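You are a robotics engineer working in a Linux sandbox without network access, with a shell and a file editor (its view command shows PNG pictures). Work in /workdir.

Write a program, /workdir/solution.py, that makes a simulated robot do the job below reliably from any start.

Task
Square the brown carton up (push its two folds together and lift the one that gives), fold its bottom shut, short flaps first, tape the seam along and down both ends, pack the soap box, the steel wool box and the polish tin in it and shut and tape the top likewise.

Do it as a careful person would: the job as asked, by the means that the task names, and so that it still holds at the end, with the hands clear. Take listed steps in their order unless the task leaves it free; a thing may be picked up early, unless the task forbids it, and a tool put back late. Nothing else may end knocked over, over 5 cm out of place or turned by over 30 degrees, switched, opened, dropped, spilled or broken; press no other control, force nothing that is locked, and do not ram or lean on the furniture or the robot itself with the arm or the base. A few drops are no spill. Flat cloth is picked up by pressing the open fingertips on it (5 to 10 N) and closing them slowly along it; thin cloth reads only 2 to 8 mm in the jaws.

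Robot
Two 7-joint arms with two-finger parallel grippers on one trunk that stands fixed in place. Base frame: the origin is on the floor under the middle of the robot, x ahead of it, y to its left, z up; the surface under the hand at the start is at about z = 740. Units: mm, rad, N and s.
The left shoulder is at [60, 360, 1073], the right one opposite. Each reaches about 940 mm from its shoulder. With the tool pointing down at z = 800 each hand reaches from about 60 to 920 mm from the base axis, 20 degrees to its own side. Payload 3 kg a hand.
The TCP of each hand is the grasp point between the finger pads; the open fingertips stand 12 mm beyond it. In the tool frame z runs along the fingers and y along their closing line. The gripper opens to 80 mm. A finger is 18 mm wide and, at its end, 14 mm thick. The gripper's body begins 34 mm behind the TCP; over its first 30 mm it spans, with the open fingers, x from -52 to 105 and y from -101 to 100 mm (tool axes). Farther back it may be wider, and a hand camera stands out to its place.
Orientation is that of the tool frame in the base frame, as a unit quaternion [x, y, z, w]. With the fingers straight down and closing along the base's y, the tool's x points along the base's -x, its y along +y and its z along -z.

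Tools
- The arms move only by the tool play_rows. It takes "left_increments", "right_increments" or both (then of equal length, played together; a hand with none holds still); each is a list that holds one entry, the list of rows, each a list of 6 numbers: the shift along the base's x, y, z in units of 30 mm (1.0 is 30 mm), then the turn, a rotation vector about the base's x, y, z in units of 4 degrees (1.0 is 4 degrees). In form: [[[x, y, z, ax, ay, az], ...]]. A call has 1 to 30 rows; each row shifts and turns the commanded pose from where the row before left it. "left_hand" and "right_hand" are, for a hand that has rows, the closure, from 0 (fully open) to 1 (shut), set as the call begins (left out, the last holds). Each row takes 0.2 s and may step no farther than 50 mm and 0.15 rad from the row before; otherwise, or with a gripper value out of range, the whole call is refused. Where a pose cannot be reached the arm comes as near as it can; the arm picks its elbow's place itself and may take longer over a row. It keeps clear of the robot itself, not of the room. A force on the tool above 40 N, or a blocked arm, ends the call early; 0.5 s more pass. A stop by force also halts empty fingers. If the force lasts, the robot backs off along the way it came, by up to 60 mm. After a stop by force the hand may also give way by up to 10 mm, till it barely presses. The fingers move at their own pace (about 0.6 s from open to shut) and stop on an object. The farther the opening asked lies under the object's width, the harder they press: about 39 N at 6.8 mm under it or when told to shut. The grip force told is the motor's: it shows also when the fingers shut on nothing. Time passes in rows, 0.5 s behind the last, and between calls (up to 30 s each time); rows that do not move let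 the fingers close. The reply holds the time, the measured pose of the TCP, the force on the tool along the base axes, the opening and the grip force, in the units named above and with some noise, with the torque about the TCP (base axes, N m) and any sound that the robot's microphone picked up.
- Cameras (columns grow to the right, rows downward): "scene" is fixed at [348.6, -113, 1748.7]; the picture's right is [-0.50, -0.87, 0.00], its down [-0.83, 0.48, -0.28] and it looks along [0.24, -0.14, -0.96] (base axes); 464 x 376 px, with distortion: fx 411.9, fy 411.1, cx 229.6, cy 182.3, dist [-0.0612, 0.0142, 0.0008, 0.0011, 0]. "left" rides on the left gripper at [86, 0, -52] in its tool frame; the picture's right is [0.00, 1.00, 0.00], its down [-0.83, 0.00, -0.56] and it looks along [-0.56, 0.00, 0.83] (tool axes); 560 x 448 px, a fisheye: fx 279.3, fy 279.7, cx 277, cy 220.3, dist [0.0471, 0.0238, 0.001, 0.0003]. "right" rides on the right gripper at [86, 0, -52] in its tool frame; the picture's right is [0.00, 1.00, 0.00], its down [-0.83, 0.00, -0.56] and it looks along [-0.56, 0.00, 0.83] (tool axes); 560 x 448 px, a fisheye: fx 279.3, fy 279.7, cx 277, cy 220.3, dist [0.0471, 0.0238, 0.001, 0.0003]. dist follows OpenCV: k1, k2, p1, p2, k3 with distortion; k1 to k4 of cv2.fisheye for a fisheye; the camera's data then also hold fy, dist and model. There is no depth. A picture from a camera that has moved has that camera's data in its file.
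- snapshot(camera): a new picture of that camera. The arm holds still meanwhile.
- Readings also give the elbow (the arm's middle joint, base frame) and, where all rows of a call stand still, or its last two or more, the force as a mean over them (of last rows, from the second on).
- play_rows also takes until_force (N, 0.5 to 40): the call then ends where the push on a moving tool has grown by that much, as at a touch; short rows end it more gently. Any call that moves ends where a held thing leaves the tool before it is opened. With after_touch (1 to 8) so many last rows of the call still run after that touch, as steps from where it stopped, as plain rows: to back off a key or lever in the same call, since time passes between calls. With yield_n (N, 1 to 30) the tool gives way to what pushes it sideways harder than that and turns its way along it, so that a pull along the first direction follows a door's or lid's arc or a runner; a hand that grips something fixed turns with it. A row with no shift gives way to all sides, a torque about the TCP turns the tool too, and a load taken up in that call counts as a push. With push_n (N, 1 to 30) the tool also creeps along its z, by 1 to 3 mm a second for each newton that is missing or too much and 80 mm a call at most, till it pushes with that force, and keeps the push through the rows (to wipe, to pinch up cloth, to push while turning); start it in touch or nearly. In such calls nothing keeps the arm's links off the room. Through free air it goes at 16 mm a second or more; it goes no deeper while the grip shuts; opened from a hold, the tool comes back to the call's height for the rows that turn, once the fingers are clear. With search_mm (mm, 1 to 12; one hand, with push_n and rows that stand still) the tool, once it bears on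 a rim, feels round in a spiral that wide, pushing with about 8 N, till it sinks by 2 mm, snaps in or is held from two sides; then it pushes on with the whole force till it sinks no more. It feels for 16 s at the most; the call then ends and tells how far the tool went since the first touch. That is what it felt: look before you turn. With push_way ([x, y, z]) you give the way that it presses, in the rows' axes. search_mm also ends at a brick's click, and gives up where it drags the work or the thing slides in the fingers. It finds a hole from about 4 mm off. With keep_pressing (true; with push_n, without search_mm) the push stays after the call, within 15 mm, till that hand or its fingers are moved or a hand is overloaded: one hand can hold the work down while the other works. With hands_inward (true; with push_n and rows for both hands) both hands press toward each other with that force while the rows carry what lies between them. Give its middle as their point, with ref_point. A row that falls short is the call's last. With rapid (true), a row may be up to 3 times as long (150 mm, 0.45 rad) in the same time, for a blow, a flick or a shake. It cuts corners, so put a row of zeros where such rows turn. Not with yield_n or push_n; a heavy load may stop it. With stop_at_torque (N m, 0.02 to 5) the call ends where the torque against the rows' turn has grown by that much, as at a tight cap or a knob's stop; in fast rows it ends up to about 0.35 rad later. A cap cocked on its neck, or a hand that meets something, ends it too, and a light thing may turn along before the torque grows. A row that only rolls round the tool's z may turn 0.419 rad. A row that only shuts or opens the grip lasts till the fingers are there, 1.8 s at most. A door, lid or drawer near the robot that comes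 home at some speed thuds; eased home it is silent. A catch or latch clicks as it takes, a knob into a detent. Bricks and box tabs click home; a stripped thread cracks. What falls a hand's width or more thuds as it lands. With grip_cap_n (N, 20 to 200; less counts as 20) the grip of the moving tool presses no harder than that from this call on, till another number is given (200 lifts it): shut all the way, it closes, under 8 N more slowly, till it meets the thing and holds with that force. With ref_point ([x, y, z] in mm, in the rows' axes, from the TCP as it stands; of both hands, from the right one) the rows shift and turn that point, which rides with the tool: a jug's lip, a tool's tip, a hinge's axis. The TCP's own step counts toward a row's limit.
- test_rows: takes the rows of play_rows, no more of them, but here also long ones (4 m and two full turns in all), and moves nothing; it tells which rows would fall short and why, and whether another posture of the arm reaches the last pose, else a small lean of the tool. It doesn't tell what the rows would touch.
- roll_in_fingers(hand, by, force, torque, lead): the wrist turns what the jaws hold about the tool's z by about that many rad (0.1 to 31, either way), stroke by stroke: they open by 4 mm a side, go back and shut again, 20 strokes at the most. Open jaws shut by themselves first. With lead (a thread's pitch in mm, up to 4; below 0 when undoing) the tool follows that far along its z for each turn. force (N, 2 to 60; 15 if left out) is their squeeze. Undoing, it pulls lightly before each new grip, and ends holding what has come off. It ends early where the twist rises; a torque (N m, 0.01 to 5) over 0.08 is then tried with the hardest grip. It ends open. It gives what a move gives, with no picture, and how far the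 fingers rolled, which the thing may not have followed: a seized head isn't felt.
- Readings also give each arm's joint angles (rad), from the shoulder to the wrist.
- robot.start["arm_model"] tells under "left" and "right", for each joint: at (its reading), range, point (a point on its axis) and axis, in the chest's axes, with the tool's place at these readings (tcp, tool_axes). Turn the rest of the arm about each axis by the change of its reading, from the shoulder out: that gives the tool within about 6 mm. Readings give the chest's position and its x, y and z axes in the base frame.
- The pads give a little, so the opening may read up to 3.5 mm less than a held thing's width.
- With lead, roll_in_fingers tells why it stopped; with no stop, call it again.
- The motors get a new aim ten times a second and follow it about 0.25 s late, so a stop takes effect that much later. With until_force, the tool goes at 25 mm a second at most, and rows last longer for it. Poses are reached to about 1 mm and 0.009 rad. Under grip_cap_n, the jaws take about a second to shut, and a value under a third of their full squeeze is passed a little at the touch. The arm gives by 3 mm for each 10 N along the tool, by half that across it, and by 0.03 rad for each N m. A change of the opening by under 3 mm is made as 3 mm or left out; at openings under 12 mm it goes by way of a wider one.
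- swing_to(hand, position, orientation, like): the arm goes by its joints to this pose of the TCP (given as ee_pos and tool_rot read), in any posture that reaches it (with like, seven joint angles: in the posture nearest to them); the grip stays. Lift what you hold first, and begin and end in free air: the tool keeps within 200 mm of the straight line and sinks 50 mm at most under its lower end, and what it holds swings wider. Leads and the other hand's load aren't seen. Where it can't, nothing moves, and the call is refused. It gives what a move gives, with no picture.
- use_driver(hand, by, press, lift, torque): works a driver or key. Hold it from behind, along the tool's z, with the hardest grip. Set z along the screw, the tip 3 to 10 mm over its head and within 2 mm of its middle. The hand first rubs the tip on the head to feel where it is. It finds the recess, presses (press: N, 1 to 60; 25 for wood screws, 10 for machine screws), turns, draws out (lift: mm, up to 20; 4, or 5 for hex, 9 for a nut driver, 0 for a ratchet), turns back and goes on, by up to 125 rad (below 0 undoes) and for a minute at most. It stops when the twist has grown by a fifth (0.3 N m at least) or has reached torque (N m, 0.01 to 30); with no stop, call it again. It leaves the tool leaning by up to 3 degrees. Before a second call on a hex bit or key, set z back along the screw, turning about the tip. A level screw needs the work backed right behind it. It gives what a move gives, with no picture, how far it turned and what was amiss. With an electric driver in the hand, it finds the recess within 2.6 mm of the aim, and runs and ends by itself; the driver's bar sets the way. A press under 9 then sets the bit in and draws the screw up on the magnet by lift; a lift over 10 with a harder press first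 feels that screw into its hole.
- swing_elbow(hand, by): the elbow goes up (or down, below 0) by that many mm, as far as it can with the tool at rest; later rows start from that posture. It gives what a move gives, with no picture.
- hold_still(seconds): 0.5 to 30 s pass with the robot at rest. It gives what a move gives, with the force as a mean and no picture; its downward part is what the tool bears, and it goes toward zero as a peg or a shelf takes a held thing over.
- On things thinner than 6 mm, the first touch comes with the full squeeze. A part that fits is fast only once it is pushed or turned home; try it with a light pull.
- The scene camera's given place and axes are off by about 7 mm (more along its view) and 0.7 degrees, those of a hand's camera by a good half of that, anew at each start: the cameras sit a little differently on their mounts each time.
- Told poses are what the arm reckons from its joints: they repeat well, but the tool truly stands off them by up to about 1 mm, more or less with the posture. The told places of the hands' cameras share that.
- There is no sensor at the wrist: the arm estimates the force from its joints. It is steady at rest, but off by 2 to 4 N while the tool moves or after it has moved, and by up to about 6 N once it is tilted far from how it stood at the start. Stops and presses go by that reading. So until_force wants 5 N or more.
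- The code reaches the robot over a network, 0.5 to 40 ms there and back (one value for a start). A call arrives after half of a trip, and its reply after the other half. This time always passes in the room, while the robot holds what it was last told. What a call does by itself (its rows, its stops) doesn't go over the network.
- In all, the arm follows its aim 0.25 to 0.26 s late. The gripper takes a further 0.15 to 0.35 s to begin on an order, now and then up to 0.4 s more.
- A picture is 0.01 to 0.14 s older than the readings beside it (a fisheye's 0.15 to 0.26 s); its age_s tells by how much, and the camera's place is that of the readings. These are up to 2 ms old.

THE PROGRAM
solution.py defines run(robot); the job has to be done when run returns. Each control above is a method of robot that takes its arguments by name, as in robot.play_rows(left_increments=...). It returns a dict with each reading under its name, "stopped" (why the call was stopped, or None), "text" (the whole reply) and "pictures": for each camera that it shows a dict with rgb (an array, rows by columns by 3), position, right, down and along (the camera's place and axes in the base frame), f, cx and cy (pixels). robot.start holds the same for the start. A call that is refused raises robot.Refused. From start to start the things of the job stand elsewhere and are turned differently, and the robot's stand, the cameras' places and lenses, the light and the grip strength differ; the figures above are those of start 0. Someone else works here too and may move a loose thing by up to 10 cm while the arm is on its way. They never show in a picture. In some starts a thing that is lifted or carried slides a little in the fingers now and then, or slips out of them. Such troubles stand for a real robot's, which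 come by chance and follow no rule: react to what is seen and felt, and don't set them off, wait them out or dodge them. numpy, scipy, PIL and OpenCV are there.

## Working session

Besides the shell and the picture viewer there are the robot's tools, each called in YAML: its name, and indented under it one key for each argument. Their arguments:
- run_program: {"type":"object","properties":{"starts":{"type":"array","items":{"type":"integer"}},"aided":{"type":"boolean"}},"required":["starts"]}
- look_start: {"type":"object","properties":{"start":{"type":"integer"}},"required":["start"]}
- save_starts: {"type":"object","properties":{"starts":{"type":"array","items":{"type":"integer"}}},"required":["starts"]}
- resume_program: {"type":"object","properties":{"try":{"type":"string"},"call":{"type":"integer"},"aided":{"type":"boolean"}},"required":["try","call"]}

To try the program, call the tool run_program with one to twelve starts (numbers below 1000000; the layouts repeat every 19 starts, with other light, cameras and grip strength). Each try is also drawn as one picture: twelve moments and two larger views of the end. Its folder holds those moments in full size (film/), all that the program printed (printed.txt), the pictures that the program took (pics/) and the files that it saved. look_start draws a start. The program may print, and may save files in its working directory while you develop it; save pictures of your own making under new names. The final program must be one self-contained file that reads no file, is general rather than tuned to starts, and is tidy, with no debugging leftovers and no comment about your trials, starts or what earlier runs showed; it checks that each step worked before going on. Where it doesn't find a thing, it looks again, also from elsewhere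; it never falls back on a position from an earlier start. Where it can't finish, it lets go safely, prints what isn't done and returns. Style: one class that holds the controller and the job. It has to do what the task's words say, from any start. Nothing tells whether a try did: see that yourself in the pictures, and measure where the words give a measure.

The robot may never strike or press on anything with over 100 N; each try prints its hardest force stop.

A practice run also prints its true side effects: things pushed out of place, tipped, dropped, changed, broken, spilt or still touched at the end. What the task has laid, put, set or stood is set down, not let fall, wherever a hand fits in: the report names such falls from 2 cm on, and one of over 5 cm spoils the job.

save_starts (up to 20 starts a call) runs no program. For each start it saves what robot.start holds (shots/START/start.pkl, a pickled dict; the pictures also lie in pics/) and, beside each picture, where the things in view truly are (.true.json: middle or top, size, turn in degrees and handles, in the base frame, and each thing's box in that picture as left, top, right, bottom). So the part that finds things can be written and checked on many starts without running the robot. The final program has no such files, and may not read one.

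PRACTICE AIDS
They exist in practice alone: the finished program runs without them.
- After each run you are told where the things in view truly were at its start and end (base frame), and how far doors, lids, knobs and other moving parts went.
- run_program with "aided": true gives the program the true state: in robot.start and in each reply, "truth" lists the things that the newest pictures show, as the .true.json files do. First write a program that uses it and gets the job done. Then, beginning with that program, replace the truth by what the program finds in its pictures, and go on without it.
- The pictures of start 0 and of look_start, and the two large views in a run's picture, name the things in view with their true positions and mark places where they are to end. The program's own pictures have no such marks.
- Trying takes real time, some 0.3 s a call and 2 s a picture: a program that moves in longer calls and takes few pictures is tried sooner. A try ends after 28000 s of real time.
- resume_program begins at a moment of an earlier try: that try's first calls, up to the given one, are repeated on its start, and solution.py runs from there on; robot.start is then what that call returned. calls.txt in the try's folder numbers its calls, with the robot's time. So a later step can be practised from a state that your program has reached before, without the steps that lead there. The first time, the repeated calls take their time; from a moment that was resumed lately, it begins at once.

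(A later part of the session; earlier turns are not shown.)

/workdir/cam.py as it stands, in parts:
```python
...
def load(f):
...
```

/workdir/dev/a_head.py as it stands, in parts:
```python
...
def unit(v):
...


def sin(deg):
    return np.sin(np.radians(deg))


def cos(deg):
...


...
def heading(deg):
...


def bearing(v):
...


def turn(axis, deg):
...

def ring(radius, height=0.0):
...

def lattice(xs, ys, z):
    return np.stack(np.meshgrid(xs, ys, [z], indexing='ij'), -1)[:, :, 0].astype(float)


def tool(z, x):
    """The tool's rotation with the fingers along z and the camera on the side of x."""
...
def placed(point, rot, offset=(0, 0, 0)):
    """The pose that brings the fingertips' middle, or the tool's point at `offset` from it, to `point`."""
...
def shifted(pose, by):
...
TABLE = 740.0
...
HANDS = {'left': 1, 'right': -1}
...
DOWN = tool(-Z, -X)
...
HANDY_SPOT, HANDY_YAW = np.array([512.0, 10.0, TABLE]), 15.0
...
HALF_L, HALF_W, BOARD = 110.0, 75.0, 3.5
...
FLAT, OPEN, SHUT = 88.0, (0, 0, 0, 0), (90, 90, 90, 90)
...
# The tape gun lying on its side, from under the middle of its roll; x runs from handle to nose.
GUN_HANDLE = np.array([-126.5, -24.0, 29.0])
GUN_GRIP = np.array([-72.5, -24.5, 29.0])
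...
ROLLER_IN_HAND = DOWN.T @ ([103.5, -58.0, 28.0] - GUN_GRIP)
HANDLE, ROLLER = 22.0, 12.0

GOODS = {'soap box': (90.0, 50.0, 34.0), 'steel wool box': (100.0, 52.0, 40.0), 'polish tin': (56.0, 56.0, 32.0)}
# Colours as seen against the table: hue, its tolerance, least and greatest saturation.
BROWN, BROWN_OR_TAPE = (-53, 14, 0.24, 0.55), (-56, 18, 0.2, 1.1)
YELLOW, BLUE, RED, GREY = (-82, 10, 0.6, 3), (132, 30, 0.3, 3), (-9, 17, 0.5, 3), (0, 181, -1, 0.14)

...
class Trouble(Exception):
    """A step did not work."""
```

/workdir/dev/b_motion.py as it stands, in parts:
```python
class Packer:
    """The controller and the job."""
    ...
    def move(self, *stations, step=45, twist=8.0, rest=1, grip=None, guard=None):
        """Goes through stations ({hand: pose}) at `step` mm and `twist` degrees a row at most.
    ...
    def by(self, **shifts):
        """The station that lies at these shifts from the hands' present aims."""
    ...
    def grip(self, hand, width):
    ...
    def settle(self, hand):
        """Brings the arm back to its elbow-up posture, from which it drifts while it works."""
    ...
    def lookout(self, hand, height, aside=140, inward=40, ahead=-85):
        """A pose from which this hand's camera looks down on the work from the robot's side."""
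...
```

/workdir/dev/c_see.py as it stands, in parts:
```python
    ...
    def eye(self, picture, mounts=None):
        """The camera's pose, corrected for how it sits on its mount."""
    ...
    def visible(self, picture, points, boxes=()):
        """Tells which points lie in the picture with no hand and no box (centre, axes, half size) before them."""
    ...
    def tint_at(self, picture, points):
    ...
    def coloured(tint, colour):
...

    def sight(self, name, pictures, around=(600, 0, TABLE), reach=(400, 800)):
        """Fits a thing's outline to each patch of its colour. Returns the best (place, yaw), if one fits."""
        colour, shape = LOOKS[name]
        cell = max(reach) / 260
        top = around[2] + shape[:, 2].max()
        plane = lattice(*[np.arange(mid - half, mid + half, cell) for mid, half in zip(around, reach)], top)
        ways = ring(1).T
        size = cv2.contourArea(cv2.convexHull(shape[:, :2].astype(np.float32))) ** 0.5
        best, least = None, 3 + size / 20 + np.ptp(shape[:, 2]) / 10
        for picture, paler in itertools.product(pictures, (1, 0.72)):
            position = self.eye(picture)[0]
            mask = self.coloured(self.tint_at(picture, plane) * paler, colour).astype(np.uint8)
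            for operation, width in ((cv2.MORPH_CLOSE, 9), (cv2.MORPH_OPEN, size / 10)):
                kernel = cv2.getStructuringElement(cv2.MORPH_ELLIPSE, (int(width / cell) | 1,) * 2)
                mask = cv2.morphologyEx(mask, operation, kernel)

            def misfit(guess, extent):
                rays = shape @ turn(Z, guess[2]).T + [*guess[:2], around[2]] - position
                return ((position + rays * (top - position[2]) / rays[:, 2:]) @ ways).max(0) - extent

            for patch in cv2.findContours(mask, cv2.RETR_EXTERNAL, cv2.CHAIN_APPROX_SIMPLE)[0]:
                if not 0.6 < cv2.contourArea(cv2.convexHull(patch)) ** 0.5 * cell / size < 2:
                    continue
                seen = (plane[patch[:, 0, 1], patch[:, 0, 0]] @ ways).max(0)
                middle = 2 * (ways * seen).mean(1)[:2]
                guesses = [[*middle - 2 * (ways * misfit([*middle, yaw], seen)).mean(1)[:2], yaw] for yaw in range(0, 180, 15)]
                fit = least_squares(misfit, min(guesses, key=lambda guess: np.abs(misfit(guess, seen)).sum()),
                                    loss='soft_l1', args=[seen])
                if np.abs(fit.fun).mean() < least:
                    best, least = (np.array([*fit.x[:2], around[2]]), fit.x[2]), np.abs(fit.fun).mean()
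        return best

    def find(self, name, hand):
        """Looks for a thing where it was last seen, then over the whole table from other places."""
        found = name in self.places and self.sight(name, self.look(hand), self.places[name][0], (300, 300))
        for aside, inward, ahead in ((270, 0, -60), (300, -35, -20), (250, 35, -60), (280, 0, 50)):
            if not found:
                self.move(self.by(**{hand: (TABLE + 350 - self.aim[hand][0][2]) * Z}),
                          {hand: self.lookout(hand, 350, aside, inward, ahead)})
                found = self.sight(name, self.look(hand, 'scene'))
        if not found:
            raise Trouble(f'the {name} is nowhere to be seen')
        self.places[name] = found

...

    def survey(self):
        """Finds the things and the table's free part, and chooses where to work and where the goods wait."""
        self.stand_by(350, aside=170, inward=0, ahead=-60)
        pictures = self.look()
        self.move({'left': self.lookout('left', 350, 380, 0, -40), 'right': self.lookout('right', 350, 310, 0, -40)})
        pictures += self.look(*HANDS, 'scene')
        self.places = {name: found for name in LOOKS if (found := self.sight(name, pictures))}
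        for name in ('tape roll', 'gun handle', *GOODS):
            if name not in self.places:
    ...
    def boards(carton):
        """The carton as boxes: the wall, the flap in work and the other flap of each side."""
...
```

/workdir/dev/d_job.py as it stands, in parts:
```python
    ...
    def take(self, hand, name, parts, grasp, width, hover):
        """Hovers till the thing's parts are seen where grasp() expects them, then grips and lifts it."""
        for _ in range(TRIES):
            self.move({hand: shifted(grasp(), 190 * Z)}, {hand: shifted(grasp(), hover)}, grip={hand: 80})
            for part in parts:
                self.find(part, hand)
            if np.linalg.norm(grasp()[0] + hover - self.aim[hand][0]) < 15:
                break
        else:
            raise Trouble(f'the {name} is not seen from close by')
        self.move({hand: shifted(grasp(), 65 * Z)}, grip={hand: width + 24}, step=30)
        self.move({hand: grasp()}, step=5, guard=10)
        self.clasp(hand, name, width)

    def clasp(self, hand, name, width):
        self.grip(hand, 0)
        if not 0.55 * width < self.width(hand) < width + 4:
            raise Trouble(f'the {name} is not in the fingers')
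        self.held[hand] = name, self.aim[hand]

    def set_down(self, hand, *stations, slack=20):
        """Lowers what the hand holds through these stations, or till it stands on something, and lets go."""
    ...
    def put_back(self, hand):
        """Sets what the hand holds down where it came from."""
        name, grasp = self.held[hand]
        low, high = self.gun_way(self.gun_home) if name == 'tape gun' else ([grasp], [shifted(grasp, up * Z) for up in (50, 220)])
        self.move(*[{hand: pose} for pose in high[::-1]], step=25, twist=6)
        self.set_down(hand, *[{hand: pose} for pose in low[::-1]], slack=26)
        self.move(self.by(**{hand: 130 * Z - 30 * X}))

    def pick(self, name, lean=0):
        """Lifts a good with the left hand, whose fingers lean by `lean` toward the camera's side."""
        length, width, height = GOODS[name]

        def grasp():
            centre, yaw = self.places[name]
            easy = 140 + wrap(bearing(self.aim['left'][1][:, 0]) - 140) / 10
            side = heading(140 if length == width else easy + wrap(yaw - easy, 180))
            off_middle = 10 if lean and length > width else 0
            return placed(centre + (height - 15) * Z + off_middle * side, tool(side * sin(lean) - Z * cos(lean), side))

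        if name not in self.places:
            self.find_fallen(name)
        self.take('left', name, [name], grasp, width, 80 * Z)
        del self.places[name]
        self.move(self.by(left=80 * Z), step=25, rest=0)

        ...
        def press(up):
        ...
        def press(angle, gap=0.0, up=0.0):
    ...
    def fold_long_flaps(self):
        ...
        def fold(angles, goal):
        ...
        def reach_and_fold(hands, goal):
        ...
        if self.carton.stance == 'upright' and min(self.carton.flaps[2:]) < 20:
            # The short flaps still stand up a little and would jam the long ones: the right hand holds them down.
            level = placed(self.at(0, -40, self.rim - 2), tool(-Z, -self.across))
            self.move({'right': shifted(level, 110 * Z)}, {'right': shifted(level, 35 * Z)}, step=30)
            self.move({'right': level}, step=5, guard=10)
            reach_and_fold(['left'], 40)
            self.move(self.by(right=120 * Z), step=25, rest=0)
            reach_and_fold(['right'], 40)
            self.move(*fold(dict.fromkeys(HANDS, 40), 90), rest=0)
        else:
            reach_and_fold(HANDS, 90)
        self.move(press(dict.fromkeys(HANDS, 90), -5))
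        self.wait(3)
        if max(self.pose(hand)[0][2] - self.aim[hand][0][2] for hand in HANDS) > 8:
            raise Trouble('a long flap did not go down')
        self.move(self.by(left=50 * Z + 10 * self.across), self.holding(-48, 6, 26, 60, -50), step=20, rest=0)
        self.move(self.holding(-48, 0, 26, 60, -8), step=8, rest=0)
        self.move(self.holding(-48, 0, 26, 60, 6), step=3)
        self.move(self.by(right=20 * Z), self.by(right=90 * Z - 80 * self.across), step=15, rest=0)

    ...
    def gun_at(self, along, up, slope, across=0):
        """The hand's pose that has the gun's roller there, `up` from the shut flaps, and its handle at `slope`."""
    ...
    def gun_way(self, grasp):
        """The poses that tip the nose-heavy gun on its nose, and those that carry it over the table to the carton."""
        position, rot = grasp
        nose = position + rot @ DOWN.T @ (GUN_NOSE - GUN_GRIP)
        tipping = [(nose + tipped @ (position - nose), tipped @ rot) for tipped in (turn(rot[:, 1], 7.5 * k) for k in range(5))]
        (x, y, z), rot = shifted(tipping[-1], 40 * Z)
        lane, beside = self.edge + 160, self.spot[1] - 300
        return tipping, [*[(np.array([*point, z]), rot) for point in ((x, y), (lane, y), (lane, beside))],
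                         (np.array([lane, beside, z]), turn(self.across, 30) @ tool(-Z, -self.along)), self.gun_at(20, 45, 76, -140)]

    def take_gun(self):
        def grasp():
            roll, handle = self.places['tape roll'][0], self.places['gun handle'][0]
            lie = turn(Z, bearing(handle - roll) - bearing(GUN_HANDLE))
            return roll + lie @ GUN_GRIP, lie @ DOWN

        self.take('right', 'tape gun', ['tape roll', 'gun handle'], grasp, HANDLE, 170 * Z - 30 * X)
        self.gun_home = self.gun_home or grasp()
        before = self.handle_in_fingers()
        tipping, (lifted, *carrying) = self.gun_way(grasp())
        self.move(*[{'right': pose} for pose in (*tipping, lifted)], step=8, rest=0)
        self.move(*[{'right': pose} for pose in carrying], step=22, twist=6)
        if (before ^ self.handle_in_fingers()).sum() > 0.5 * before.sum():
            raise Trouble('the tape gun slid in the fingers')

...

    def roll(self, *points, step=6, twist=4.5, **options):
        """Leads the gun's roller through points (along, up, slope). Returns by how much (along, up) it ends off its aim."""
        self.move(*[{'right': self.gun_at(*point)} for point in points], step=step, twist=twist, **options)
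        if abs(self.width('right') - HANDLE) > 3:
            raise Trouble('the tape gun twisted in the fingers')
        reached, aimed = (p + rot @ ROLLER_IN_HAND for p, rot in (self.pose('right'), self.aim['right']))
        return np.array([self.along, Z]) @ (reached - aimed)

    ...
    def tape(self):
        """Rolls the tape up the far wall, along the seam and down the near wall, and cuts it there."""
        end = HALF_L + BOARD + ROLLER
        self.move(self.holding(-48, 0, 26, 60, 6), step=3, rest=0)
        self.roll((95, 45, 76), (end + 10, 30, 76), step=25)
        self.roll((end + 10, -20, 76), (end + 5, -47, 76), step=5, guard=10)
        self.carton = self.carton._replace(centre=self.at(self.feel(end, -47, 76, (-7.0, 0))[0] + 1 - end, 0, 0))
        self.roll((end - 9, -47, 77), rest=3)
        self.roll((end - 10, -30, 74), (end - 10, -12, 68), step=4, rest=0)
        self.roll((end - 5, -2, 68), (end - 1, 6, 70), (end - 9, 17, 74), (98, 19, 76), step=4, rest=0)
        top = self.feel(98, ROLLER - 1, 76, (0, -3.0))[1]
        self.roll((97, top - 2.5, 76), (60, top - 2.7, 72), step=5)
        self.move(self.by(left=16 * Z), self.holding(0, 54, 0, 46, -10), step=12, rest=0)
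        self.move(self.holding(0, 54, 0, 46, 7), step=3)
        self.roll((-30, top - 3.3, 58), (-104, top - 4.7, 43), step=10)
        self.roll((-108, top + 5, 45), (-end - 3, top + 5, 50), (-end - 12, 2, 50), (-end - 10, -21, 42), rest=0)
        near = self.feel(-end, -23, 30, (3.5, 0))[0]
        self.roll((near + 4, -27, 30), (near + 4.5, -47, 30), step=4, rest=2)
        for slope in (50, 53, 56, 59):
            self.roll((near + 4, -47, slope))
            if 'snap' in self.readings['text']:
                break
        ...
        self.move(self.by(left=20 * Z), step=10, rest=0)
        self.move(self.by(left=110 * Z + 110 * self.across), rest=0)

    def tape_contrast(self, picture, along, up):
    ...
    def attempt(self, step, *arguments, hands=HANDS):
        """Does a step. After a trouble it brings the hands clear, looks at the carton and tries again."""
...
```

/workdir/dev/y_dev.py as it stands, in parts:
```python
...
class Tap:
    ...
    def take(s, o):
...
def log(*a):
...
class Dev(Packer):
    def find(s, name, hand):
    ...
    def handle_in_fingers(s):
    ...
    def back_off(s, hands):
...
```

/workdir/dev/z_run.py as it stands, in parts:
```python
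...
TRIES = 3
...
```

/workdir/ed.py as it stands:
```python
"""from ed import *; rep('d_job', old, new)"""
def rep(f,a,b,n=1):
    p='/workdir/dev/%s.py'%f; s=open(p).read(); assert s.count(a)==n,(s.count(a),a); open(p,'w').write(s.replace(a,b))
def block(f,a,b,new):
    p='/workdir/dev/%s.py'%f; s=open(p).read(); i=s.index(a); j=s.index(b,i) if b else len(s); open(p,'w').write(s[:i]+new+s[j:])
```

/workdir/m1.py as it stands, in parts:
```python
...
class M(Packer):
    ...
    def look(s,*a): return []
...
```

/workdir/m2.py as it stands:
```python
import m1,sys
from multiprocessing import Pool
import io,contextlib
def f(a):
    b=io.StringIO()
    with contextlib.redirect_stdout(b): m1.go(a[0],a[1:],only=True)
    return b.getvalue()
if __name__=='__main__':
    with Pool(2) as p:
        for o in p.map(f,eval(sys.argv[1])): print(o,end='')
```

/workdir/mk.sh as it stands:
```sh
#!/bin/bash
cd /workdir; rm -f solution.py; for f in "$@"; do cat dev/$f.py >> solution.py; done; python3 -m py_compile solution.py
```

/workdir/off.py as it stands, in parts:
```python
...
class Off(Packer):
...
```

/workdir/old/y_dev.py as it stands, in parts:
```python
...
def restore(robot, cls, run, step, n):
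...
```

```bash
cd /workdir; cat > t.py <<'E'
import pickle,numpy as np
from scipy.spatial.transform import Rotation as Rot
np.set_printoptions(precision=0,suppress=True,linewidth=200)
for n,tag,name,k,o in pickle.load(open(f'runs/045_start8/rec.pkl','rb')):
    if (180<=n<=190 or n in(194,198,206,208,209,210,211)) and name=='play_rows':
        R=Rot.from_quat(o['right_tool_rot']).as_matrix()
        print(n,o['t'],o['right_ee_pos'],o['right_width'],[(R.T@(np.array(t['centre'])-o['right_ee_pos']),R.T@(np.array(t['handles'][0])-o['right_ee_pos']),t['tilt']) for t in o['truth'] if 'gun' in t['name']])
E
python3 t.py; grep "   handle" runs/045_start8/log.txt; grep -h "   handle" runs/045_*/log.txt | awk '{print $4}' | tr '\n' ' '; ls runs/045_start8 | grep -E "snap_2[12]" | tr '\n' ' '
```

```text
180 316.2 [641.8, -408.7, 770.3] 21.8 [(array([-35.,  17.,   1.]), array([58.,  0.,  1.]), 0)]
182 321.4 [680.7, -400.5, 900.0] 21.8 [(array([-33.,  17.,  20.]), array([59., -0., 31.]), 23)]
183 327.9 [581.1, -125.2, 1145.1] 21.8 [(array([-33.,  18.,  21.]), array([61.,  1., 32.]), 83)]
185 328.6 [581.0, -125.3, 1144.5] 21.8 [(array([-33.,  18.,  21.]), array([60.,  1., 32.]), 83)]
186 331.1 [656.9, 40.1, 1129.7] 21.8 [(array([-32.,  17.,  21.]), array([61.,  0., 33.]), 83)]
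187 335.2 [651.7, 39.2, 1053.4] 21.8 [(array([-33.,  17.,  21.]), array([60.,  0., 33.]), 83)]
188 335.9 [651.7, 39.2, 1053.4] 21.8 [(array([-33.,  17.,  21.]), array([60.,  0., 33.]), 83)]
189 338.1 [641.1, 36.0, 1053.4] 21.8 [(array([-32.,  19.,  22.]), array([60., -1., 33.]), 83)]
190 339.4 [640.7, 35.9, 1054.0] 22.2 [(array([-32.,  18.,  21.]), array([60., -2., 33.]), 83)]
194 348.6 [618.9, 30.8, 1108.3] 21.8 [(array([-34.,  17.,  20.]), array([59., -0., 33.]), 82)]
198 356.4 [569.8, 17.3, 1106.6] 21.8 [(array([-33.,  18.,  21.]), array([59., -0., 33.]), 82)]
206 378.9 [334.4, -47.9, 1031.8] 22.2 [(array([-34.,  16.,  23.]), array([59.,  2., 30.]), 84)]
208 381.9 [361.9, -40.8, 1149.9] 21.8 [(array([-34.,  17.,  20.]), array([59.,  1., 33.]), 82)]
209 382.9 [362.4, -41.0, 1149.6] 21.8 [(array([-34.,  17.,  21.]), array([59.,  1., 33.]), 82)]
210 385.0 [362.0, -40.8, 1149.7] 21.8 [(array([-34.,  18.,  20.]), array([59.,  1., 33.]), 82)]
211 392.3 [590.4, -336.4, 901.8] 21.8 [(array([-35.,  17.,  21.]), array([58.,  0., 31.]), 24)]
   handle 40500 changed 0.000 end row 360
   handle 27043 changed 0.739 end row 423
   handle 40765 changed 0.494 end row 358
   handle 42614 changed 0.073 end row 363
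0.000 0.056 0.080 0.078 0.000 0.111 0.116 0.110 0.000 0.090 0.091 0.087 0.000 0.081 0.080 0.075 0.000 0.074 0.082 0.083 0.000 0.083 0.081 0.074 0.000 0.089 0.066 0.051 0.126 0.000 0.739 0.494 0.073 snap_220_left.pkl snap_221_right.pkl snap_222_left.pkl snap_223_right.pkl snap_225_left.pkl snap_227_left.pkl 
```

```bash
cd /workdir; cat > t.py <<'E'
from ed import *
# stagger long flaps
rep('d_job','''            self.move(*fold(dict.fromkeys(HANDS, 40), 90), rest=0)
        else:
            reach_and_fold(HANDS, 90)
        self.move(press(dict.fromkeys(HANDS, 90), -5))
''','''            self.move(*fold(dict.fromkeys(HANDS, 40), 80), rest=0)
        else:
            reach_and_fold(HANDS, 80)
        self.move(press({'left': 90}, -5), press({'right': 90}, -5), step=3)  # in turn, or their edges would butt
''')
# perception
rep('c_see','''    def sight(self, name, pictures,''','''    def patches(self, picture, plane, colour, least_width, paler=1):
        """The outlines of a colour's patches, as they seem to lie in a level plane."""
        cell = plane[1, 0, 0] - plane[0, 0, 0]
        mask = self.coloured(self.tint_at(picture, plane) * paler, colour).astype(np.uint8)
        for operation, width in ((cv2.MORPH_CLOSE, 9), (cv2.MORPH_OPEN, least_width)):
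            mask = cv2.morphologyEx(mask, operation, cv2.getStructuringElement(cv2.MORPH_ELLIPSE, (int(width / cell) | 1,) * 2))
        return [plane[patch[:, 0, 1], patch[:, 0, 0]] for patch in cv2.findContours(mask, cv2.RETR_EXTERNAL, cv2.CHAIN_APPROX_SIMPLE)[0]]

    def sight(self, name, pictures,''')
block('c_see',"            mask = self.coloured(self.tint_at(picture, plane) * paler, colour).astype(np.uint8)\n            for op","\n            def misfit","")
rep('c_see','''            for patch in cv2.findContours(mask, cv2.RETR_EXTERNAL, cv2.CHAIN_APPROX_SIMPLE)[0]:
                if not 0.6 < cv2.contourArea(cv2.convexHull(patch)) ** 0.5 * cell / size < 2:
                    continue
                seen = (plane[patch[:, 0, 1], patch[:, 0, 0]] @ ways).max(0)
''','''            for patch in self.patches(picture, plane, colour, size / 10, paler):
                if not 0.6 < area(patch) ** 0.5 / size < 2:
                    continue
                seen = (patch @ ways).max(0)
''')
rep('c_see',"size = cv2.contourArea(cv2.convexHull(shape[:, :2].astype(np.float32))) ** 0.5","size = area(shape) ** 0.5")
rep('a_head','''def lattice(''','''def area(points):
    return cv2.contourArea(cv2.convexHull(points[:, :2].astype(np.float32)))


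def crossing(lines):
    """The point nearest to all these lines, each given by two of its points."""
    squares = [np.eye(3) - np.outer(unit(b - a), unit(b - a)) for a, b in lines]
    return np.linalg.solve(sum(squares), sum(square @ a for square, (a, _) in zip(squares, lines)))


def lattice(''')
rep('c_see','''        if not found:
            raise Trouble(f'the {name} is nowhere to be seen')
''','''        if not found:
            self.places.pop(name, None)
            raise Trouble(f'the {name} is nowhere to be seen')
''')
rep('c_see','''    def survey(self):''','''    def sight_gun(self, pictures):
        """Finds the tape gun however it rests. Returns the tail end of its handle and the way from there to its nose."""
        plane = lattice(np.arange(50, 1100, 2), np.arange(-900, 450, 2), TABLE)
        eyes, sticks = [], []
        for picture in pictures:
            for patch in sorted(self.patches(picture, plane, RED, 12), key=area, reverse=True):
                middle, sides, angle = cv2.minAreaRect(patch[:, :2].astype(np.float32))
                if max(sides) > max(90, 2.4 * min(sides)):
                    way = heading(angle + 90 * np.argmax(sides))
                    way = -way if sticks and way @ (sticks[0][1] - sticks[0][0]) < 0 else way
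                    sticks.append([[*middle, TABLE] + end * (max(sides) / 2 - 3) * way for end in (-1, 1)])
                    eyes.append(self.eye(picture)[0])
                    break
        ends = [crossing(list(zip(eyes, seen))) for seen in zip(*sticks)] if len(sticks) > 1 else np.zeros((2, 3))
        if not 80 < np.linalg.norm(ends[1] - ends[0]) < 160:
            raise Trouble('the tape gun is nowhere to be seen')

        def roll_shows(tail, way):
            points = np.array([tail + TAIL_TO_ROLL * way + ring(radius) for radius in range(10, 80, 10)])
            return sum((self.coloured(self.tint_at(picture, points), RED_OR_TAPE) & (points[..., 0] > self.edge)
                        & self.visible(picture, points, self.boards(self.carton._replace(flaps=SHUT)))).sum() for picture in pictures)

        return max(((a, unit(b - a)) for a, b in (ends, ends[::-1])), key=lambda gun: roll_shows(*gun))

    def survey(self):''')
rep('a_head',"HANDLE, ROLLER = 22.0, 12.0\n","HANDLE, ROLLER, TAIL_TO_ROLL = 22.0, 12.0, 190.0\n")
rep('a_head',"BROWN, BROWN_OR_TAPE = (-53, 14, 0.24, 0.55), (-56, 18, 0.2, 1.1)\n","BROWN, BROWN_OR_TAPE, RED_OR_TAPE = (-53, 14, 0.24, 0.55), (-56, 18, 0.2, 1.1), (-33, 41, 0.2, 3)\n")
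# job
rep('d_job','''        self.move(*[{hand: pose} for pose in high[::-1]], step=25, twist=6)
''','''        nearest = np.argmin([np.linalg.norm(position - self.aim[hand][0]) for position, _ in high])
        self.move(*[{hand: pose} for pose in high[nearest::-1]], step=25, twist=6)
''')
block('d_job','    def take_gun(self):','    def roll(self, *points','''    def drag_gun(self, roll):
        """Presses on the gun's roll and draws it into the open. A gun that stands on edge lies down on the way."""
        along, across, _ = (roll - self.carton.centre) @ turn(Z, self.carton.yaw)
        out = -self.across if abs(along) - HALF_L < -across - HALF_W else np.sign(along) * self.along
        goal = np.array([self.edge + 190, self.spot[1] - 330, roll[2]])
        on_roll = placed(roll + 10 * unit(goal - roll), tool(-out * sin(25) - Z * cos(25), out))
        self.move({'right': (self.aim['right'][0], tool(-Z, -Y))}, {'right': shifted(on_roll, 250 * Z)},
                  {'right': shifted(on_roll, 100 * Z)}, grip={'right': 0})
        with suppress(Trouble):
            self.move({'right': on_roll}, step=3, guard=7)
        self.move(self.by(right=-2.5 * Z))
        self.move(self.by(right=(goal - roll) * Y), self.by(right=goal - roll), step=8)
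        self.move(self.by(right=200 * Z), {'right': self.lookout('right', 370, 350, 60)})

    def lay_gun(self, tail, way, turn_over):
        """Lifts the gun by its tail, in a grip so light that it hangs, and lays it down with its nose ahead."""
        side = np.sign(way[0])
        grasp = np.r_[(tail + 20 * way)[:2], TABLE + 27], tool(-Z, -side * way)
        yaw = 180 * ((side > 0) == turn_over)
        arc = [(np.array([self.edge + 340 - 330 * sin(swing), self.spot[1] - 340, TABLE + 30 + 290 * cos(swing)]),
                turn(Y, -min(45, 90 - swing)) @ turn(Z, yaw) @ DOWN) for swing in range(15, 91, 5)]
        self.move({'right': shifted(grasp, 200 * Z)}, {'right': shifted(grasp, 65 * Z)}, grip={'right': HANDLE + 24})
        self.move({'right': grasp}, step=5, guard=10)
        self.clasp('right', 'gun handle', HANDLE, HANDLE - 3)
        self.move(self.by(right=330 * Z + 170 * way * [1, 1, 0]),
                  {'right': (arc[0][0] + [-80, 0, 50], turn(Z, yaw / 2) @ DOWN)}, {'right': shifted(arc[0], 40 * Z)}, step=20)
        self.move(*[{'right': pose} for pose in arc], step=10)
        self.set_down('right', {})
        self.move(self.by(right=200 * Z), {'right': self.lookout('right', 370, 350, 60)})

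    def recover_gun(self):
        """Gets a gun that fell to lie as it should: clear of the carton, its nose ahead and its red core up."""
        dragged = False
        for _ in range(TRIES):
            pictures = []
            for aside in (350, 270, 190):
                self.move({'right': self.lookout('right', 370, aside, 0, -130)}, grip={'right': 80})
                pictures += self.look('right')
            self.settle('right')
            tail, way = self.sight_gun(pictures)
            roll = tail + TAIL_TO_ROLL * way
            core = self.sight('tape roll', pictures, (*roll[:2], TABLE), (150, 150))
            clear = (tail + 120 * way - self.carton.centre) @ self.across < -200
            if core and clear and abs(bearing(way) - HANDY_YAW) < 45:
                self.places.update({'tape roll': core, 'gun handle': (np.r_[(tail + 65 * way)[:2], TABLE], 0)})
                return
            dragged = not (clear and (core or dragged))
            if dragged:
                self.drag_gun(roll)
            else:
                self.lay_gun(tail, way, turn_over=not core)
        raise Trouble('the tape gun does not lie right')

    def lift_gun(self):
        """Takes the gun and brings it beside the carton. Returns how its handle showed in the fingers at first."""
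        def grasp():
            roll, handle = (self.places[part][0] for part in GUN_PARTS)
            lie = turn(Z, bearing(handle - roll) - bearing(GUN_HANDLE))
            return roll + lie @ GUN_GRIP, lie @ DOWN

        if not all(part in self.places for part in GUN_PARTS):
            self.recover_gun()
        self.take('right', 'tape gun', GUN_PARTS, grasp, HANDLE, 170 * Z - 30 * X)
        self.gun_home = self.gun_home or self.aim['right']
        handle = self.handle_in_fingers()
        tipping, (lifted, *carrying, _) = self.gun_way(self.aim['right'])
        self.move(*[{'right': pose} for pose in (*tipping, lifted)], step=8, rest=0)
        self.move(*[{'right': pose} for pose in carrying], step=22, twist=6, rest=0)
        return handle

    def take_gun(self):
        handle = self.lift_gun()
        self.roll(GUN_READY, step=22, twist=6)
        if (handle ^ self.handle_in_fingers()).sum() > 0.25 * handle.sum():
            raise Trouble('the tape gun slid in the fingers')

    def stow_gun(self):
        if 'right' not in self.held and 'tape roll' not in self.places:
            self.lift_gun()
        if 'right' in self.held:
            self.put_back('right')
            self.find('tape roll', 'right')

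''')
rep('d_job',"self.gun_at(20, 45, 76, -140)]","self.gun_at(*GUN_READY)]")
rep('a_head',"GUN_HANDLE = ","GUN_PARTS = 'tape roll', 'gun handle'\nGUN_HANDLE = ")
rep('a_head',"TAIL_TO_ROLL = 22.0, 12.0, 190.0\n","TAIL_TO_ROLL = 22.0, 12.0, 190.0\nGUN_READY = 20, 45, 76, -140  # where it is turned upright beside the carton: along, up, slope, across\n")
rep('d_job','''        self.clasp(hand, name, width)

    def clasp(self, hand, name, width):
        self.grip(hand, 0)
''','''        self.clasp(hand, name, width)
        for part in parts:
            del self.places[part]

    def clasp(self, hand, name, width, opening=0):
        self.grip(hand, opening)
''')
rep('d_job',"        del self.places[name]\n","")
rep('d_job',"        self.move(self.by(**{hand: 130 * Z - 30 * X}))\n","""        self.move(self.by(**{hand: 130 * Z - 30 * X}))
        if name == 'tape gun':
            position, rot = self.gun_home
            for part, offset in zip(GUN_PARTS, (0, GUN_HANDLE * [1, 1, 0])):
                self.places[part] = position + rot @ DOWN.T @ (offset - GUN_GRIP), 0
""")
rep('d_job',"        self.move(self.by(left=110 * Z + 110 * self.across), rest=0)\n","        self.move({**self.by(left=110 * Z + 110 * self.across), 'right': self.gun_at(*GUN_READY)}, step=25, rest=0)\n")
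E
python3 t.py; cat >> dev/y_dev.py <<'E'


def _sg(s, pictures):
    r = Packer.sight_gun(s, pictures); t = s.robot.T.get('red tape gun', {}); log('   gun', r[0], (r[1] * 100).round(), 'true', t.get('centre'), t.get('handles'), t.get('yaw'), t.get('tilt')); return r
Dev.sight_gun = _sg
E
cat > dev/e4.py <<'E'


def run(robot):
    p, tap = restore(robot, '045_start6', 13, 386)
    try:
        roll, handle = (p.places.pop(k)[0] for k in GUN_PARTS); lie = turn(Z, bearing(handle - roll) - bearing(GUN_HANDLE))
        p.carton = p.carton._replace(flaps=SHUT)
        p.back_off(['right'])
        p.attempt(p.stow_gun, hands=['right'])
    except Exception as e: log('FAILED', traceback.format_exc())
    pickle.dump(tap.rec, open('rec.pkl', 'wb'))
E
cat > gl.py <<'E'
import pickle,numpy as np,sys,glob
d=sorted(glob.glob('runs/%s*'%sys.argv[1]))[-1]; lo,hi=(list(map(int,sys.argv[2:]))+[0,9999][len(sys.argv)-2:])
I=lambda v:str([int(round(x)) for x in v]).replace(' ','')
for n,tag,name,k,o in pickle.load(open(d+'/rec.pkl','rb')):
    if name=='play_rows' and lo<=n<=hi:
        print(n,I(o['right_ee_pos']),'F',I(o['right_force']),'w%.0f g%.0f L%.0f'%(o['right_width'],o['right_gripper_force'],o['left_force'][2]),*['%s y%d t%d'%(I(t['centre']),t['yaw'],t['tilt']) for t in o['truth'] if 'gun' in t['name']],(o['stopped'] or '')[28:60],'OUT' if 'out of reach' in o['text'] else '','thud' if 'thud' in o['text'] else '')
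E
./mk.sh $(cat parts) y_dev e3 e4; python3 m2.py "[(18,0,0),(11,0,0)]" | grep -E "==|seal|Error"
```

```text
== 18 [498.  10. 740.] (0, 0) t 737 calls 309
! 6 seal           t 229 L 0.37 j4 R 0.09 j4 err 0/0 arms   28 block/roll  ymin -659 bar   z  -3 rroll  dq 0.60l obs  46 leaf/rroll
== 11 [579.  10. 740.] (0, 0) t 725 calls 307
! 13 seal          t 583 L 0.52 j4 R 0.34 j4 err 0/0 arms   13 wrist/wrist ymin -509 bar   z  -3 rroll  dq 0.37l obs  52 wall/rbar
```

resume_program:
  try: "045_start6"
  call: 386
  aided: true

```text
start 6: the program ran to its end; ended at 846 s after 63 calls; force stops 0; side effects: none; picture: runs/046_start6/film.png
truly, at the start (base frame, mm): brown carton middle [541.0, -51.0, 742.0], turned -111.0 degrees; soap box middle [746.0, 198.0, 757.0], turned -65.0 degrees; brown carton inside top [500.0, -36.0, 818.0], turned -111.0 degrees; steel wool box middle [542.0, 336.0, 760.0], turned 19.0 degrees; polish tin middle [578.0, 176.0, 756.0], turned 75.0 degrees; brown carton front top flap middle [624.0, -83.0, 742.0], turned to 0.0 degrees (shut 90.0, open 0.0); brown carton left top flap middle [633.0, -49.0, 748.0], turned to 0.0 degrees (shut 90.0, open 0.0); brown carton back top flap middle [571.0, -223.0, 751.0], turned to 0.0 degrees (shut 90.0, open 0.0); brown carton left wall middle [554.0, -19.0, 748.0], turned to 2.0 degrees (shut 90.0, open 0.0); brown carton back wall middle [488.0, -192.0, 751.0], turned to 178.0 degrees (shut 90.0, open 0.0); red tape gun middle [624.0, -386.0, 769.0], turned 10.0 degrees; carton leaflet middle [920.0, 25.0, 873.0], turned -86.0 degrees; brown carton left bottom flap middle [474.0, 11.0, 748.0], turned to 0.0 degrees (shut 90.0, open 0.0); brown carton front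 bottom flap middle [458.0, -20.0, 742.0], turned to 0.0 degrees (shut 90.0, open 0.0); brown carton back bottom flap middle [405.0, -160.0, 751.0], turned to 0.0 degrees (shut 90.0, open 0.0); orange cloth middle [813.0, 380.0, 766.0], its own corners [[887.0, 343.0, 743.0], [803.0, 428.0, 743.0], [715.0, 435.0, 743.0], [812.0, 256.0, 743.0]], 28% lying open
truly, at the end (base frame, mm): brown carton middle [476.0, 78.0, 792.0], turned 15.0 degrees; soap box middle [416.0, -8.0, 764.0], turned -69.0 degrees; brown carton inside top [496.0, 4.0, 748.0], turned 15.0 degrees; steel wool box middle [573.0, 32.0, 767.0], turned -77.0 degrees; polish tin middle [490.0, 25.0, 760.0], turned 80.0 degrees; brown carton front top flap middle [486.0, 41.0, 843.0], turned to 90.3 degrees (shut 90.0, open 0.0); brown carton left top flap middle [425.0, -15.0, 839.0], turned to 90.0 degrees (shut 90.0, open 0.0); brown carton right top flap middle [568.0, 23.0, 839.0], turned to 90.0 degrees (shut 90.0, open 0.0); brown carton back top flap middle [507.0, -33.0, 843.0], turned to 90.2 degrees (shut 90.0, open 0.0); brown carton front bottom flap middle [486.0, 41.0, 742.0], turned to 90.0 degrees (shut 90.0, open 0.0); brown carton left wall middle [389.0, -26.0, 792.0], turned to 89.4 degrees (shut 90.0, open 0.0); brown carton left bottom flap middle [425.0, -15.0, 745.0], turned to 89.7 degrees (shut 90.0, open 0.0); brown carton back wall middle [518.0, -70.0, 792.0], turned to 90.6 degrees (shut 90.0, open 0.0); brown carton back bottom flap middle [507.0, -33.0, 742.0], turned to 90.0 degrees (shut 90.0, open 0.0); red tape gun middle [516.0, -110.0, 817.0], turned -8.0 degrees
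truly, parts that move: brown carton front top flap turns from 90 (shut) to 0 (open) degrees: 0 at the start, -73.3 to 90.3 on the way, 90.3 at the end; brown carton left top flap turns from 90 (shut) to 0 (open) degrees: 0 at the start, -5.9 to 129.5 on the way, 90 at the end; brown carton back top flap turns from 90 (shut) to 0 (open) degrees: 0 at the start, -72.3 to 90.3 on the way, 90.2 at the end; brown carton left wall turns from 90 (shut) to 0 (open) degrees: 2 at the start, 2 to 135 on the way, 89.4 at the end; brown carton back wall turns from 90 (shut) to 0 (open) degrees: 178 at the start, 45 to 178 on the way, 90.6 at the end; brown carton left bottom flap turns from 90 (shut) to 0 (open) degrees: 0 at the start, 0 to 144.7 on the way, 89.7 at the end; brown carton front bottom flap turns from 90 (shut) to 0 (open) degrees: 0 at the start, -1.9 to 90.3 on the way, 90 at the end; brown carton back bottom flap turns from 90 (shut) to 0 (open) degrees: 0 at the start, 0 to 90.3 on the way, 90 at the end
```

```bash
cd /workdir; grep -vE "^seal|note" runs/046*/log.txt | cut -c1-170 | head -30; python3 gl.py 046 392 | head -60
```

```text
TROUBLE None
TROUBLE the tape gun is nowhere to be seen
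TROUBLE the tape gun is nowhere to be seen
TROUBLE the tape gun is nowhere to be seen
TROUBLE the tape gun is nowhere to be seen
FAILED Traceback (most recent call last):
  File "solution.py", line 1312, in run
    p.attempt(p.stow_gun, hands=['right'])
    ~~~~~~~~~^^^^^^^^^^^^^^^^^^^^^^^^^^^^^
  File "solution.py", line 1153, in attempt
    return step(*arguments)
  File "solution.py", line 985, in stow_gun
    self.lift_gun()
    ~~~~~~~~~~~~~^^
  File "solution.py", line 968, in lift_gun
    self.recover_gun()
    ~~~~~~~~~~~~~~~~^^
  File "solution.py", line 946, in recover_gun
    tail, way = self.sight_gun(pictures)
                ~~~~~~~~~~~~~~^^^^^^^^^^
  File "solution.py", line 1295, in _sg
    r = Packer.sight_gun(s, pictures); t = s.robot.T.get('red tape gun', {}); log('   gun', r[0], (r[1] * 100).round(), 'true', t.get('centre'), t.get('handles'), t.get('
  File "solution.py", line 379, in sight_gun
    raise Trouble('the tape gun is nowhere to be seen')
<run_path>.Trouble: the tape gun is nowhere to be seen

392 [413,-299,1110] F [2,-1,-2] w80 g0 L0 [516,-110,817] y-8 t90   
394 [368,-341,1110] F [0,0,-1] w80 g0 L0 [516,-110,817] y-8 t90   
396 [368,-260,1110] F [1,-1,0] w80 g0 L1 [516,-110,817] y-8 t90   
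398 [368,-180,1110] F [0,-2,-1] w80 g0 L-0 [516,-110,817] y-8 t90   
402 [368,-181,1110] F [2,1,1] w80 g0 L-1 [516,-110,817] y-8 t90   
403 [368,-181,1110] F [2,1,1] w80 g0 L-1 [516,-110,817] y-8 t90   
404 [368,-180,1145] F [1,0,0] w80 g0 L-1 [516,-110,817] y-8 t90   
405 [368,-180,1145] F [1,0,0] w80 g0 L-1 [516,-110,817] y-8 t90   
406 [413,-300,1110] F [-2,0,0] w80 g0 L-1 [516,-110,817] y-8 t90   
408 [368,-340,1110] F [0,0,-1] w80 g0 L-0 [516,-110,817] y-8 t90   
410 [368,-260,1110] F [2,-2,-1] w80 g0 L-0 [516,-110,817] y-8 t90   
412 [368,-180,1109] F [0,-2,-2] w80 g0 L0 [516,-110,817] y-8 t90   
416 [368,-180,1110] F [-2,0,-1] w80 g0 L-1 [516,-110,817] y-8 t90   
417 [368,-180,1110] F [-2,0,-1] w80 g0 L-0 [516,-110,817] y-8 t90   
418 [368,-181,1145] F [1,0,-3] w80 g0 L-1 [516,-110,817] y-8 t90   
419 [368,-180,1144] F [0,0,-3] w80 g0 L-1 [516,-110,817] y-8 t90   
420 [413,-301,1110] F [0,2,-2] w80 g0 L-1 [516,-110,817] y-8 t90   
422 [368,-340,1110] F [0,0,-1] w80 g0 L-0 [516,-110,817] y-8 t90   
424 [368,-260,1110] F [1,-2,-1] w80 g0 L0 [516,-110,817] y-8 t90   
426 [368,-180,1110] F [0,-2,1] w80 g0 L-1 [516,-110,817] y-8 t90   
430 [368,-180,1110] F [-1,0,1] w80 g0 L0 [516,-110,817] y-8 t90   
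431 [368,-180,1110] F [-1,0,1] w80 g0 L-0 [516,-110,817] y-8 t90   
432 [368,-181,1145] F [1,0,-2] w80 g0 L-0 [516,-110,817] y-8 t90   
433 [368,-181,1145] F [0,0,-2] w80 g0 L-0 [516,-110,817] y-8 t90   
434 [413,-300,1109] F [0,1,0] w80 g0 L-1 [516,-110,817] y-8 t90   
436 [368,-340,1110] F [2,1,0] w80 g0 L-1 [516,-110,817] y-8 t90   
438 [368,-260,1110] F [1,-2,0] w80 g0 L-1 [516,-110,817] y-8 t90   
440 [368,-180,1110] F [0,-2,0] w80 g0 L-1 [516,-110,817] y-8 t90   
444 [368,-180,1110] F [-1,-1,2] w80 g0 L-0 [516,-110,817] y-8 t90   
445 [368,-180,1110] F [0,-1,1] w80 g0 L-0 [516,-110,817] y-8 t90   
446 [368,-181,1145] F [1,-1,-2] w80 g0 L-0 [516,-110,817] y-8 t90   
447 [368,-180,1145] F [1,-1,-2] w80 g0 L-0 [516,-110,817] y-8 t90   
448 [412,-300,1110] F [1,0,0] w80 g0 L-1 [516,-110,817] y-8 t90   
```

```bash
cd /workdir; cat > t.py <<'E'
from off import *
L=[]
for run,ns in (('046_start6',(395,397,399)),('044_start10',(374,376,379))):
  p=Off(run,13); plane = lattice(np.arange(50, 1100, 2), np.arange(-900, 450, 2), TABLE); R=[]
  for n in ns:
    pic=p.pic(n); im=pic['rgb'].copy(); m=p.coloured(pic['tint'],RED); cv2.drawContours(im,cv2.findContours(m.astype(np.uint8),cv2.RETR_LIST,1)[0],-1,(0,255,255),1); R.append(im[::-1,::-1,::-1][100:,60:480])
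    print(n,[np.round(cv2.minAreaRect(q[:,:2].astype(np.float32))[:2]).tolist() for q in p.patches(pic,plane,RED,12)])
  L.append(np.hstack(R))
cv2.imwrite('v/a.png',np.vstack(L))
E
python3 t.py
```

```text
Traceback (most recent call last):
  File "/workdir/t.py", line 4, in <module>
    p=Off(run,13); plane = lattice(np.arange(50, 1100, 2), np.arange(-900, 450, 2), TABLE); R=[]
  File "/workdir/off.py", line 11, in __init__
    s.__dict__.update(pickle.load(open(f'runs/{run}/states.pkl','rb'))[step][1]); s.carton=s.carton and Carton(*s.carton)
                                  ~~~~^^^^^^^^^^^^^^^^^^^^^^^^^^^^^^^
FileNotFoundError: [Errno 2] No such file or directory: 'runs/046_start6/states.pkl'
```

View /workdir/v/a.png

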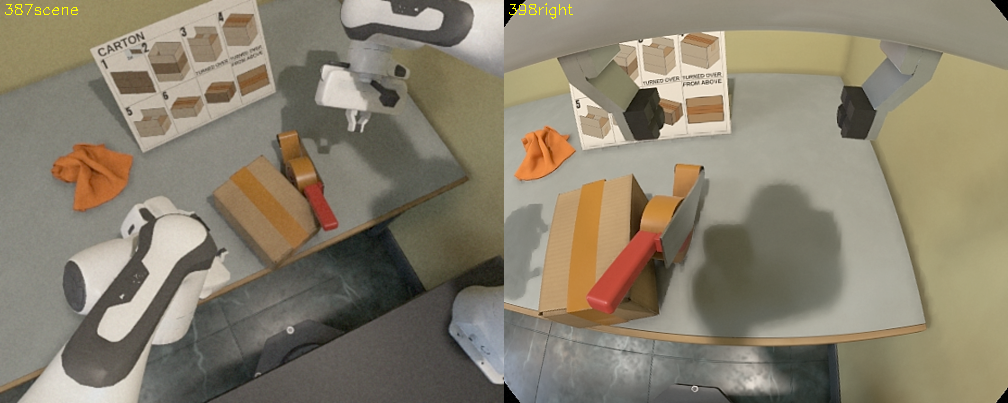

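```bash
cd /workdir; cp runs/045_start6/states.pkl runs/046_start6/; python3 t.py
```

```text
395 [[[542.0, -122.0], [14.0, 20.0]], [[515.0, 11.0], [76.0, 177.0]]]
397 [[[512.0, -27.0], [69.0, 167.0]]]
399 [[[514.0, -64.0], [67.0, 160.0]]]
374 []
376 [[[336.0, -296.0], [20.0, 12.0]]]
379 [[[345.0, -295.0], [57.0, 23.0]]]
```

View /workdir/v/a.png

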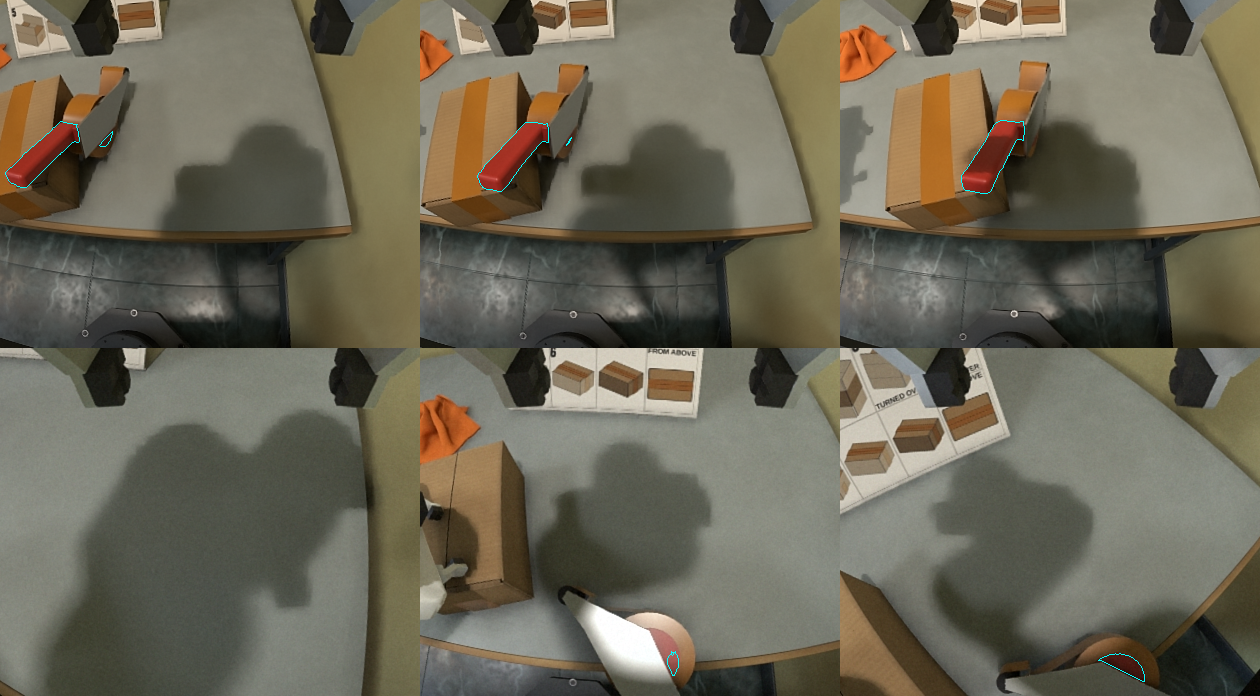

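```bash
cd /workdir; sed -i 's/max(90, 2.4 \* min(sides))/max(90, 1.7 * min(sides))/' dev/c_see.py; cat > t.py <<'E'
from off import *
p=Off('046_start6',13); t,w=p.sight_gun([p.pic(n) for n in (395,397,399)]); print(t,w*100,t+65*w,t+190*w)
E
python3 t.py; sed -i "s/log('FAILED', traceback.format_exc())/log('FAILED', traceback.format_exc()[-300:])/" dev/e4.py; ./mk.sh $(cat parts) y_dev e3 e4
```

```text
[382.4 -91.4 902.2] [ 89.2 -17.1 -41.9] [ 440.4 -102.6  875. ] [ 551.8 -124.   822.6]
```

resume_program:
  try: "045_start6"
  call: 386
  aided: true

```text
start 6: the program ran to its end; ended at 827 s after 29 calls; force stops 0; side effects: none; picture: runs/047_start6/film.png
truly, at the start (base frame, mm): brown carton middle [541.0, -51.0, 742.0], turned -111.0 degrees; soap box middle [746.0, 198.0, 757.0], turned -65.0 degrees; brown carton inside top [500.0, -36.0, 818.0], turned -111.0 degrees; steel wool box middle [542.0, 336.0, 760.0], turned 19.0 degrees; polish tin middle [578.0, 176.0, 756.0], turned 75.0 degrees; brown carton front top flap middle [624.0, -83.0, 742.0], turned to 0.0 degrees (shut 90.0, open 0.0); brown carton left top flap middle [633.0, -49.0, 748.0], turned to 0.0 degrees (shut 90.0, open 0.0); brown carton back top flap middle [571.0, -223.0, 751.0], turned to 0.0 degrees (shut 90.0, open 0.0); brown carton left wall middle [554.0, -19.0, 748.0], turned to 2.0 degrees (shut 90.0, open 0.0); brown carton back wall middle [488.0, -192.0, 751.0], turned to 178.0 degrees (shut 90.0, open 0.0); red tape gun middle [624.0, -386.0, 769.0], turned 10.0 degrees; carton leaflet middle [920.0, 25.0, 873.0], turned -86.0 degrees; brown carton left bottom flap middle [474.0, 11.0, 748.0], turned to 0.0 degrees (shut 90.0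, open 0.0); brown carton front bottom flap middle [458.0, -20.0, 742.0], turned to 0.0 degrees (shut 90.0, open 0.0); brown carton back bottom flap middle [405.0, -160.0, 751.0], turned to 0.0 degrees (shut 90.0, open 0.0); orange cloth middle [813.0, 380.0, 766.0], its own corners [[887.0, 343.0, 743.0], [803.0, 428.0, 743.0], [715.0, 435.0, 743.0], [812.0, 256.0, 743.0]], 28% lying open
truly, at the end (base frame, mm): brown carton middle [476.0, 78.0, 792.0], turned 15.0 degrees; brown carton front top flap middle [486.0, 41.0, 843.0], turned to 90.3 degrees (shut 90.0, open 0.0); red tape gun middle [623.0, -385.0, 769.0], turned 11.0 degrees; brown carton left top flap middle [426.0, -15.0, 839.0], turned to 90.0 degrees (shut 90.0, open 0.0); brown carton right top flap middle [568.0, 23.0, 839.0], turned to 90.0 degrees (shut 90.0, open 0.0); brown carton back top flap middle [507.0, -33.0, 843.0], turned to 90.2 degrees (shut 90.0, open 0.0); brown carton front bottom flap middle [486.0, 41.0, 742.0], turned to 90.1 degrees (shut 90.0, open 0.0); brown carton left wall middle [389.0, -26.0, 792.0], turned to 89.4 degrees (shut 90.0, open 0.0); brown carton right wall middle [605.0, 33.0, 792.0], turned to 89.4 degrees (shut 90.0, open 0.0); brown carton back wall middle [518.0, -70.0, 792.0], turned to 90.6 degrees (shut 90.0, open 0.0); brown carton back bottom flap middle [508.0, -33.0, 742.0], turned to 90.1 degrees (shut 90.0, open 0.0)
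truly, parts that move: brown carton front top flap turns from 90 (shut) to 0 (open) degrees: 0 at the start, 0 to 90.3 on the way, 90.3 at the end; brown carton left top flap turns from 90 (shut) to 0 (open) degrees: 0 at the start, 0 to 90 on the way, 90 at the end; brown carton back top flap turns from 90 (shut) to 0 (open) degrees: 0 at the start, 0 to 90.2 on the way, 90.2 at the end; brown carton left wall turns from 90 (shut) to 0 (open) degrees: 2 at the start, 2 to 89.4 on the way, 89.4 at the end; brown carton back wall turns from 90 (shut) to 0 (open) degrees: 178 at the start, 90.6 to 178 on the way, 90.6 at the end; brown carton left bottom flap turns from 90 (shut) to 0 (open) degrees: 0 at the start, 0 to 0 on the way, 0 at the end; brown carton front bottom flap turns from 90 (shut) to 0 (open) degrees: 0 at the start, 0 to 90.1 on the way, 90.1 at the end; brown carton back bottom flap turns from 90 (shut) to 0 (open) degrees: 0 at the start, 0 to 90.1 on the way, 90.1 at the end
```

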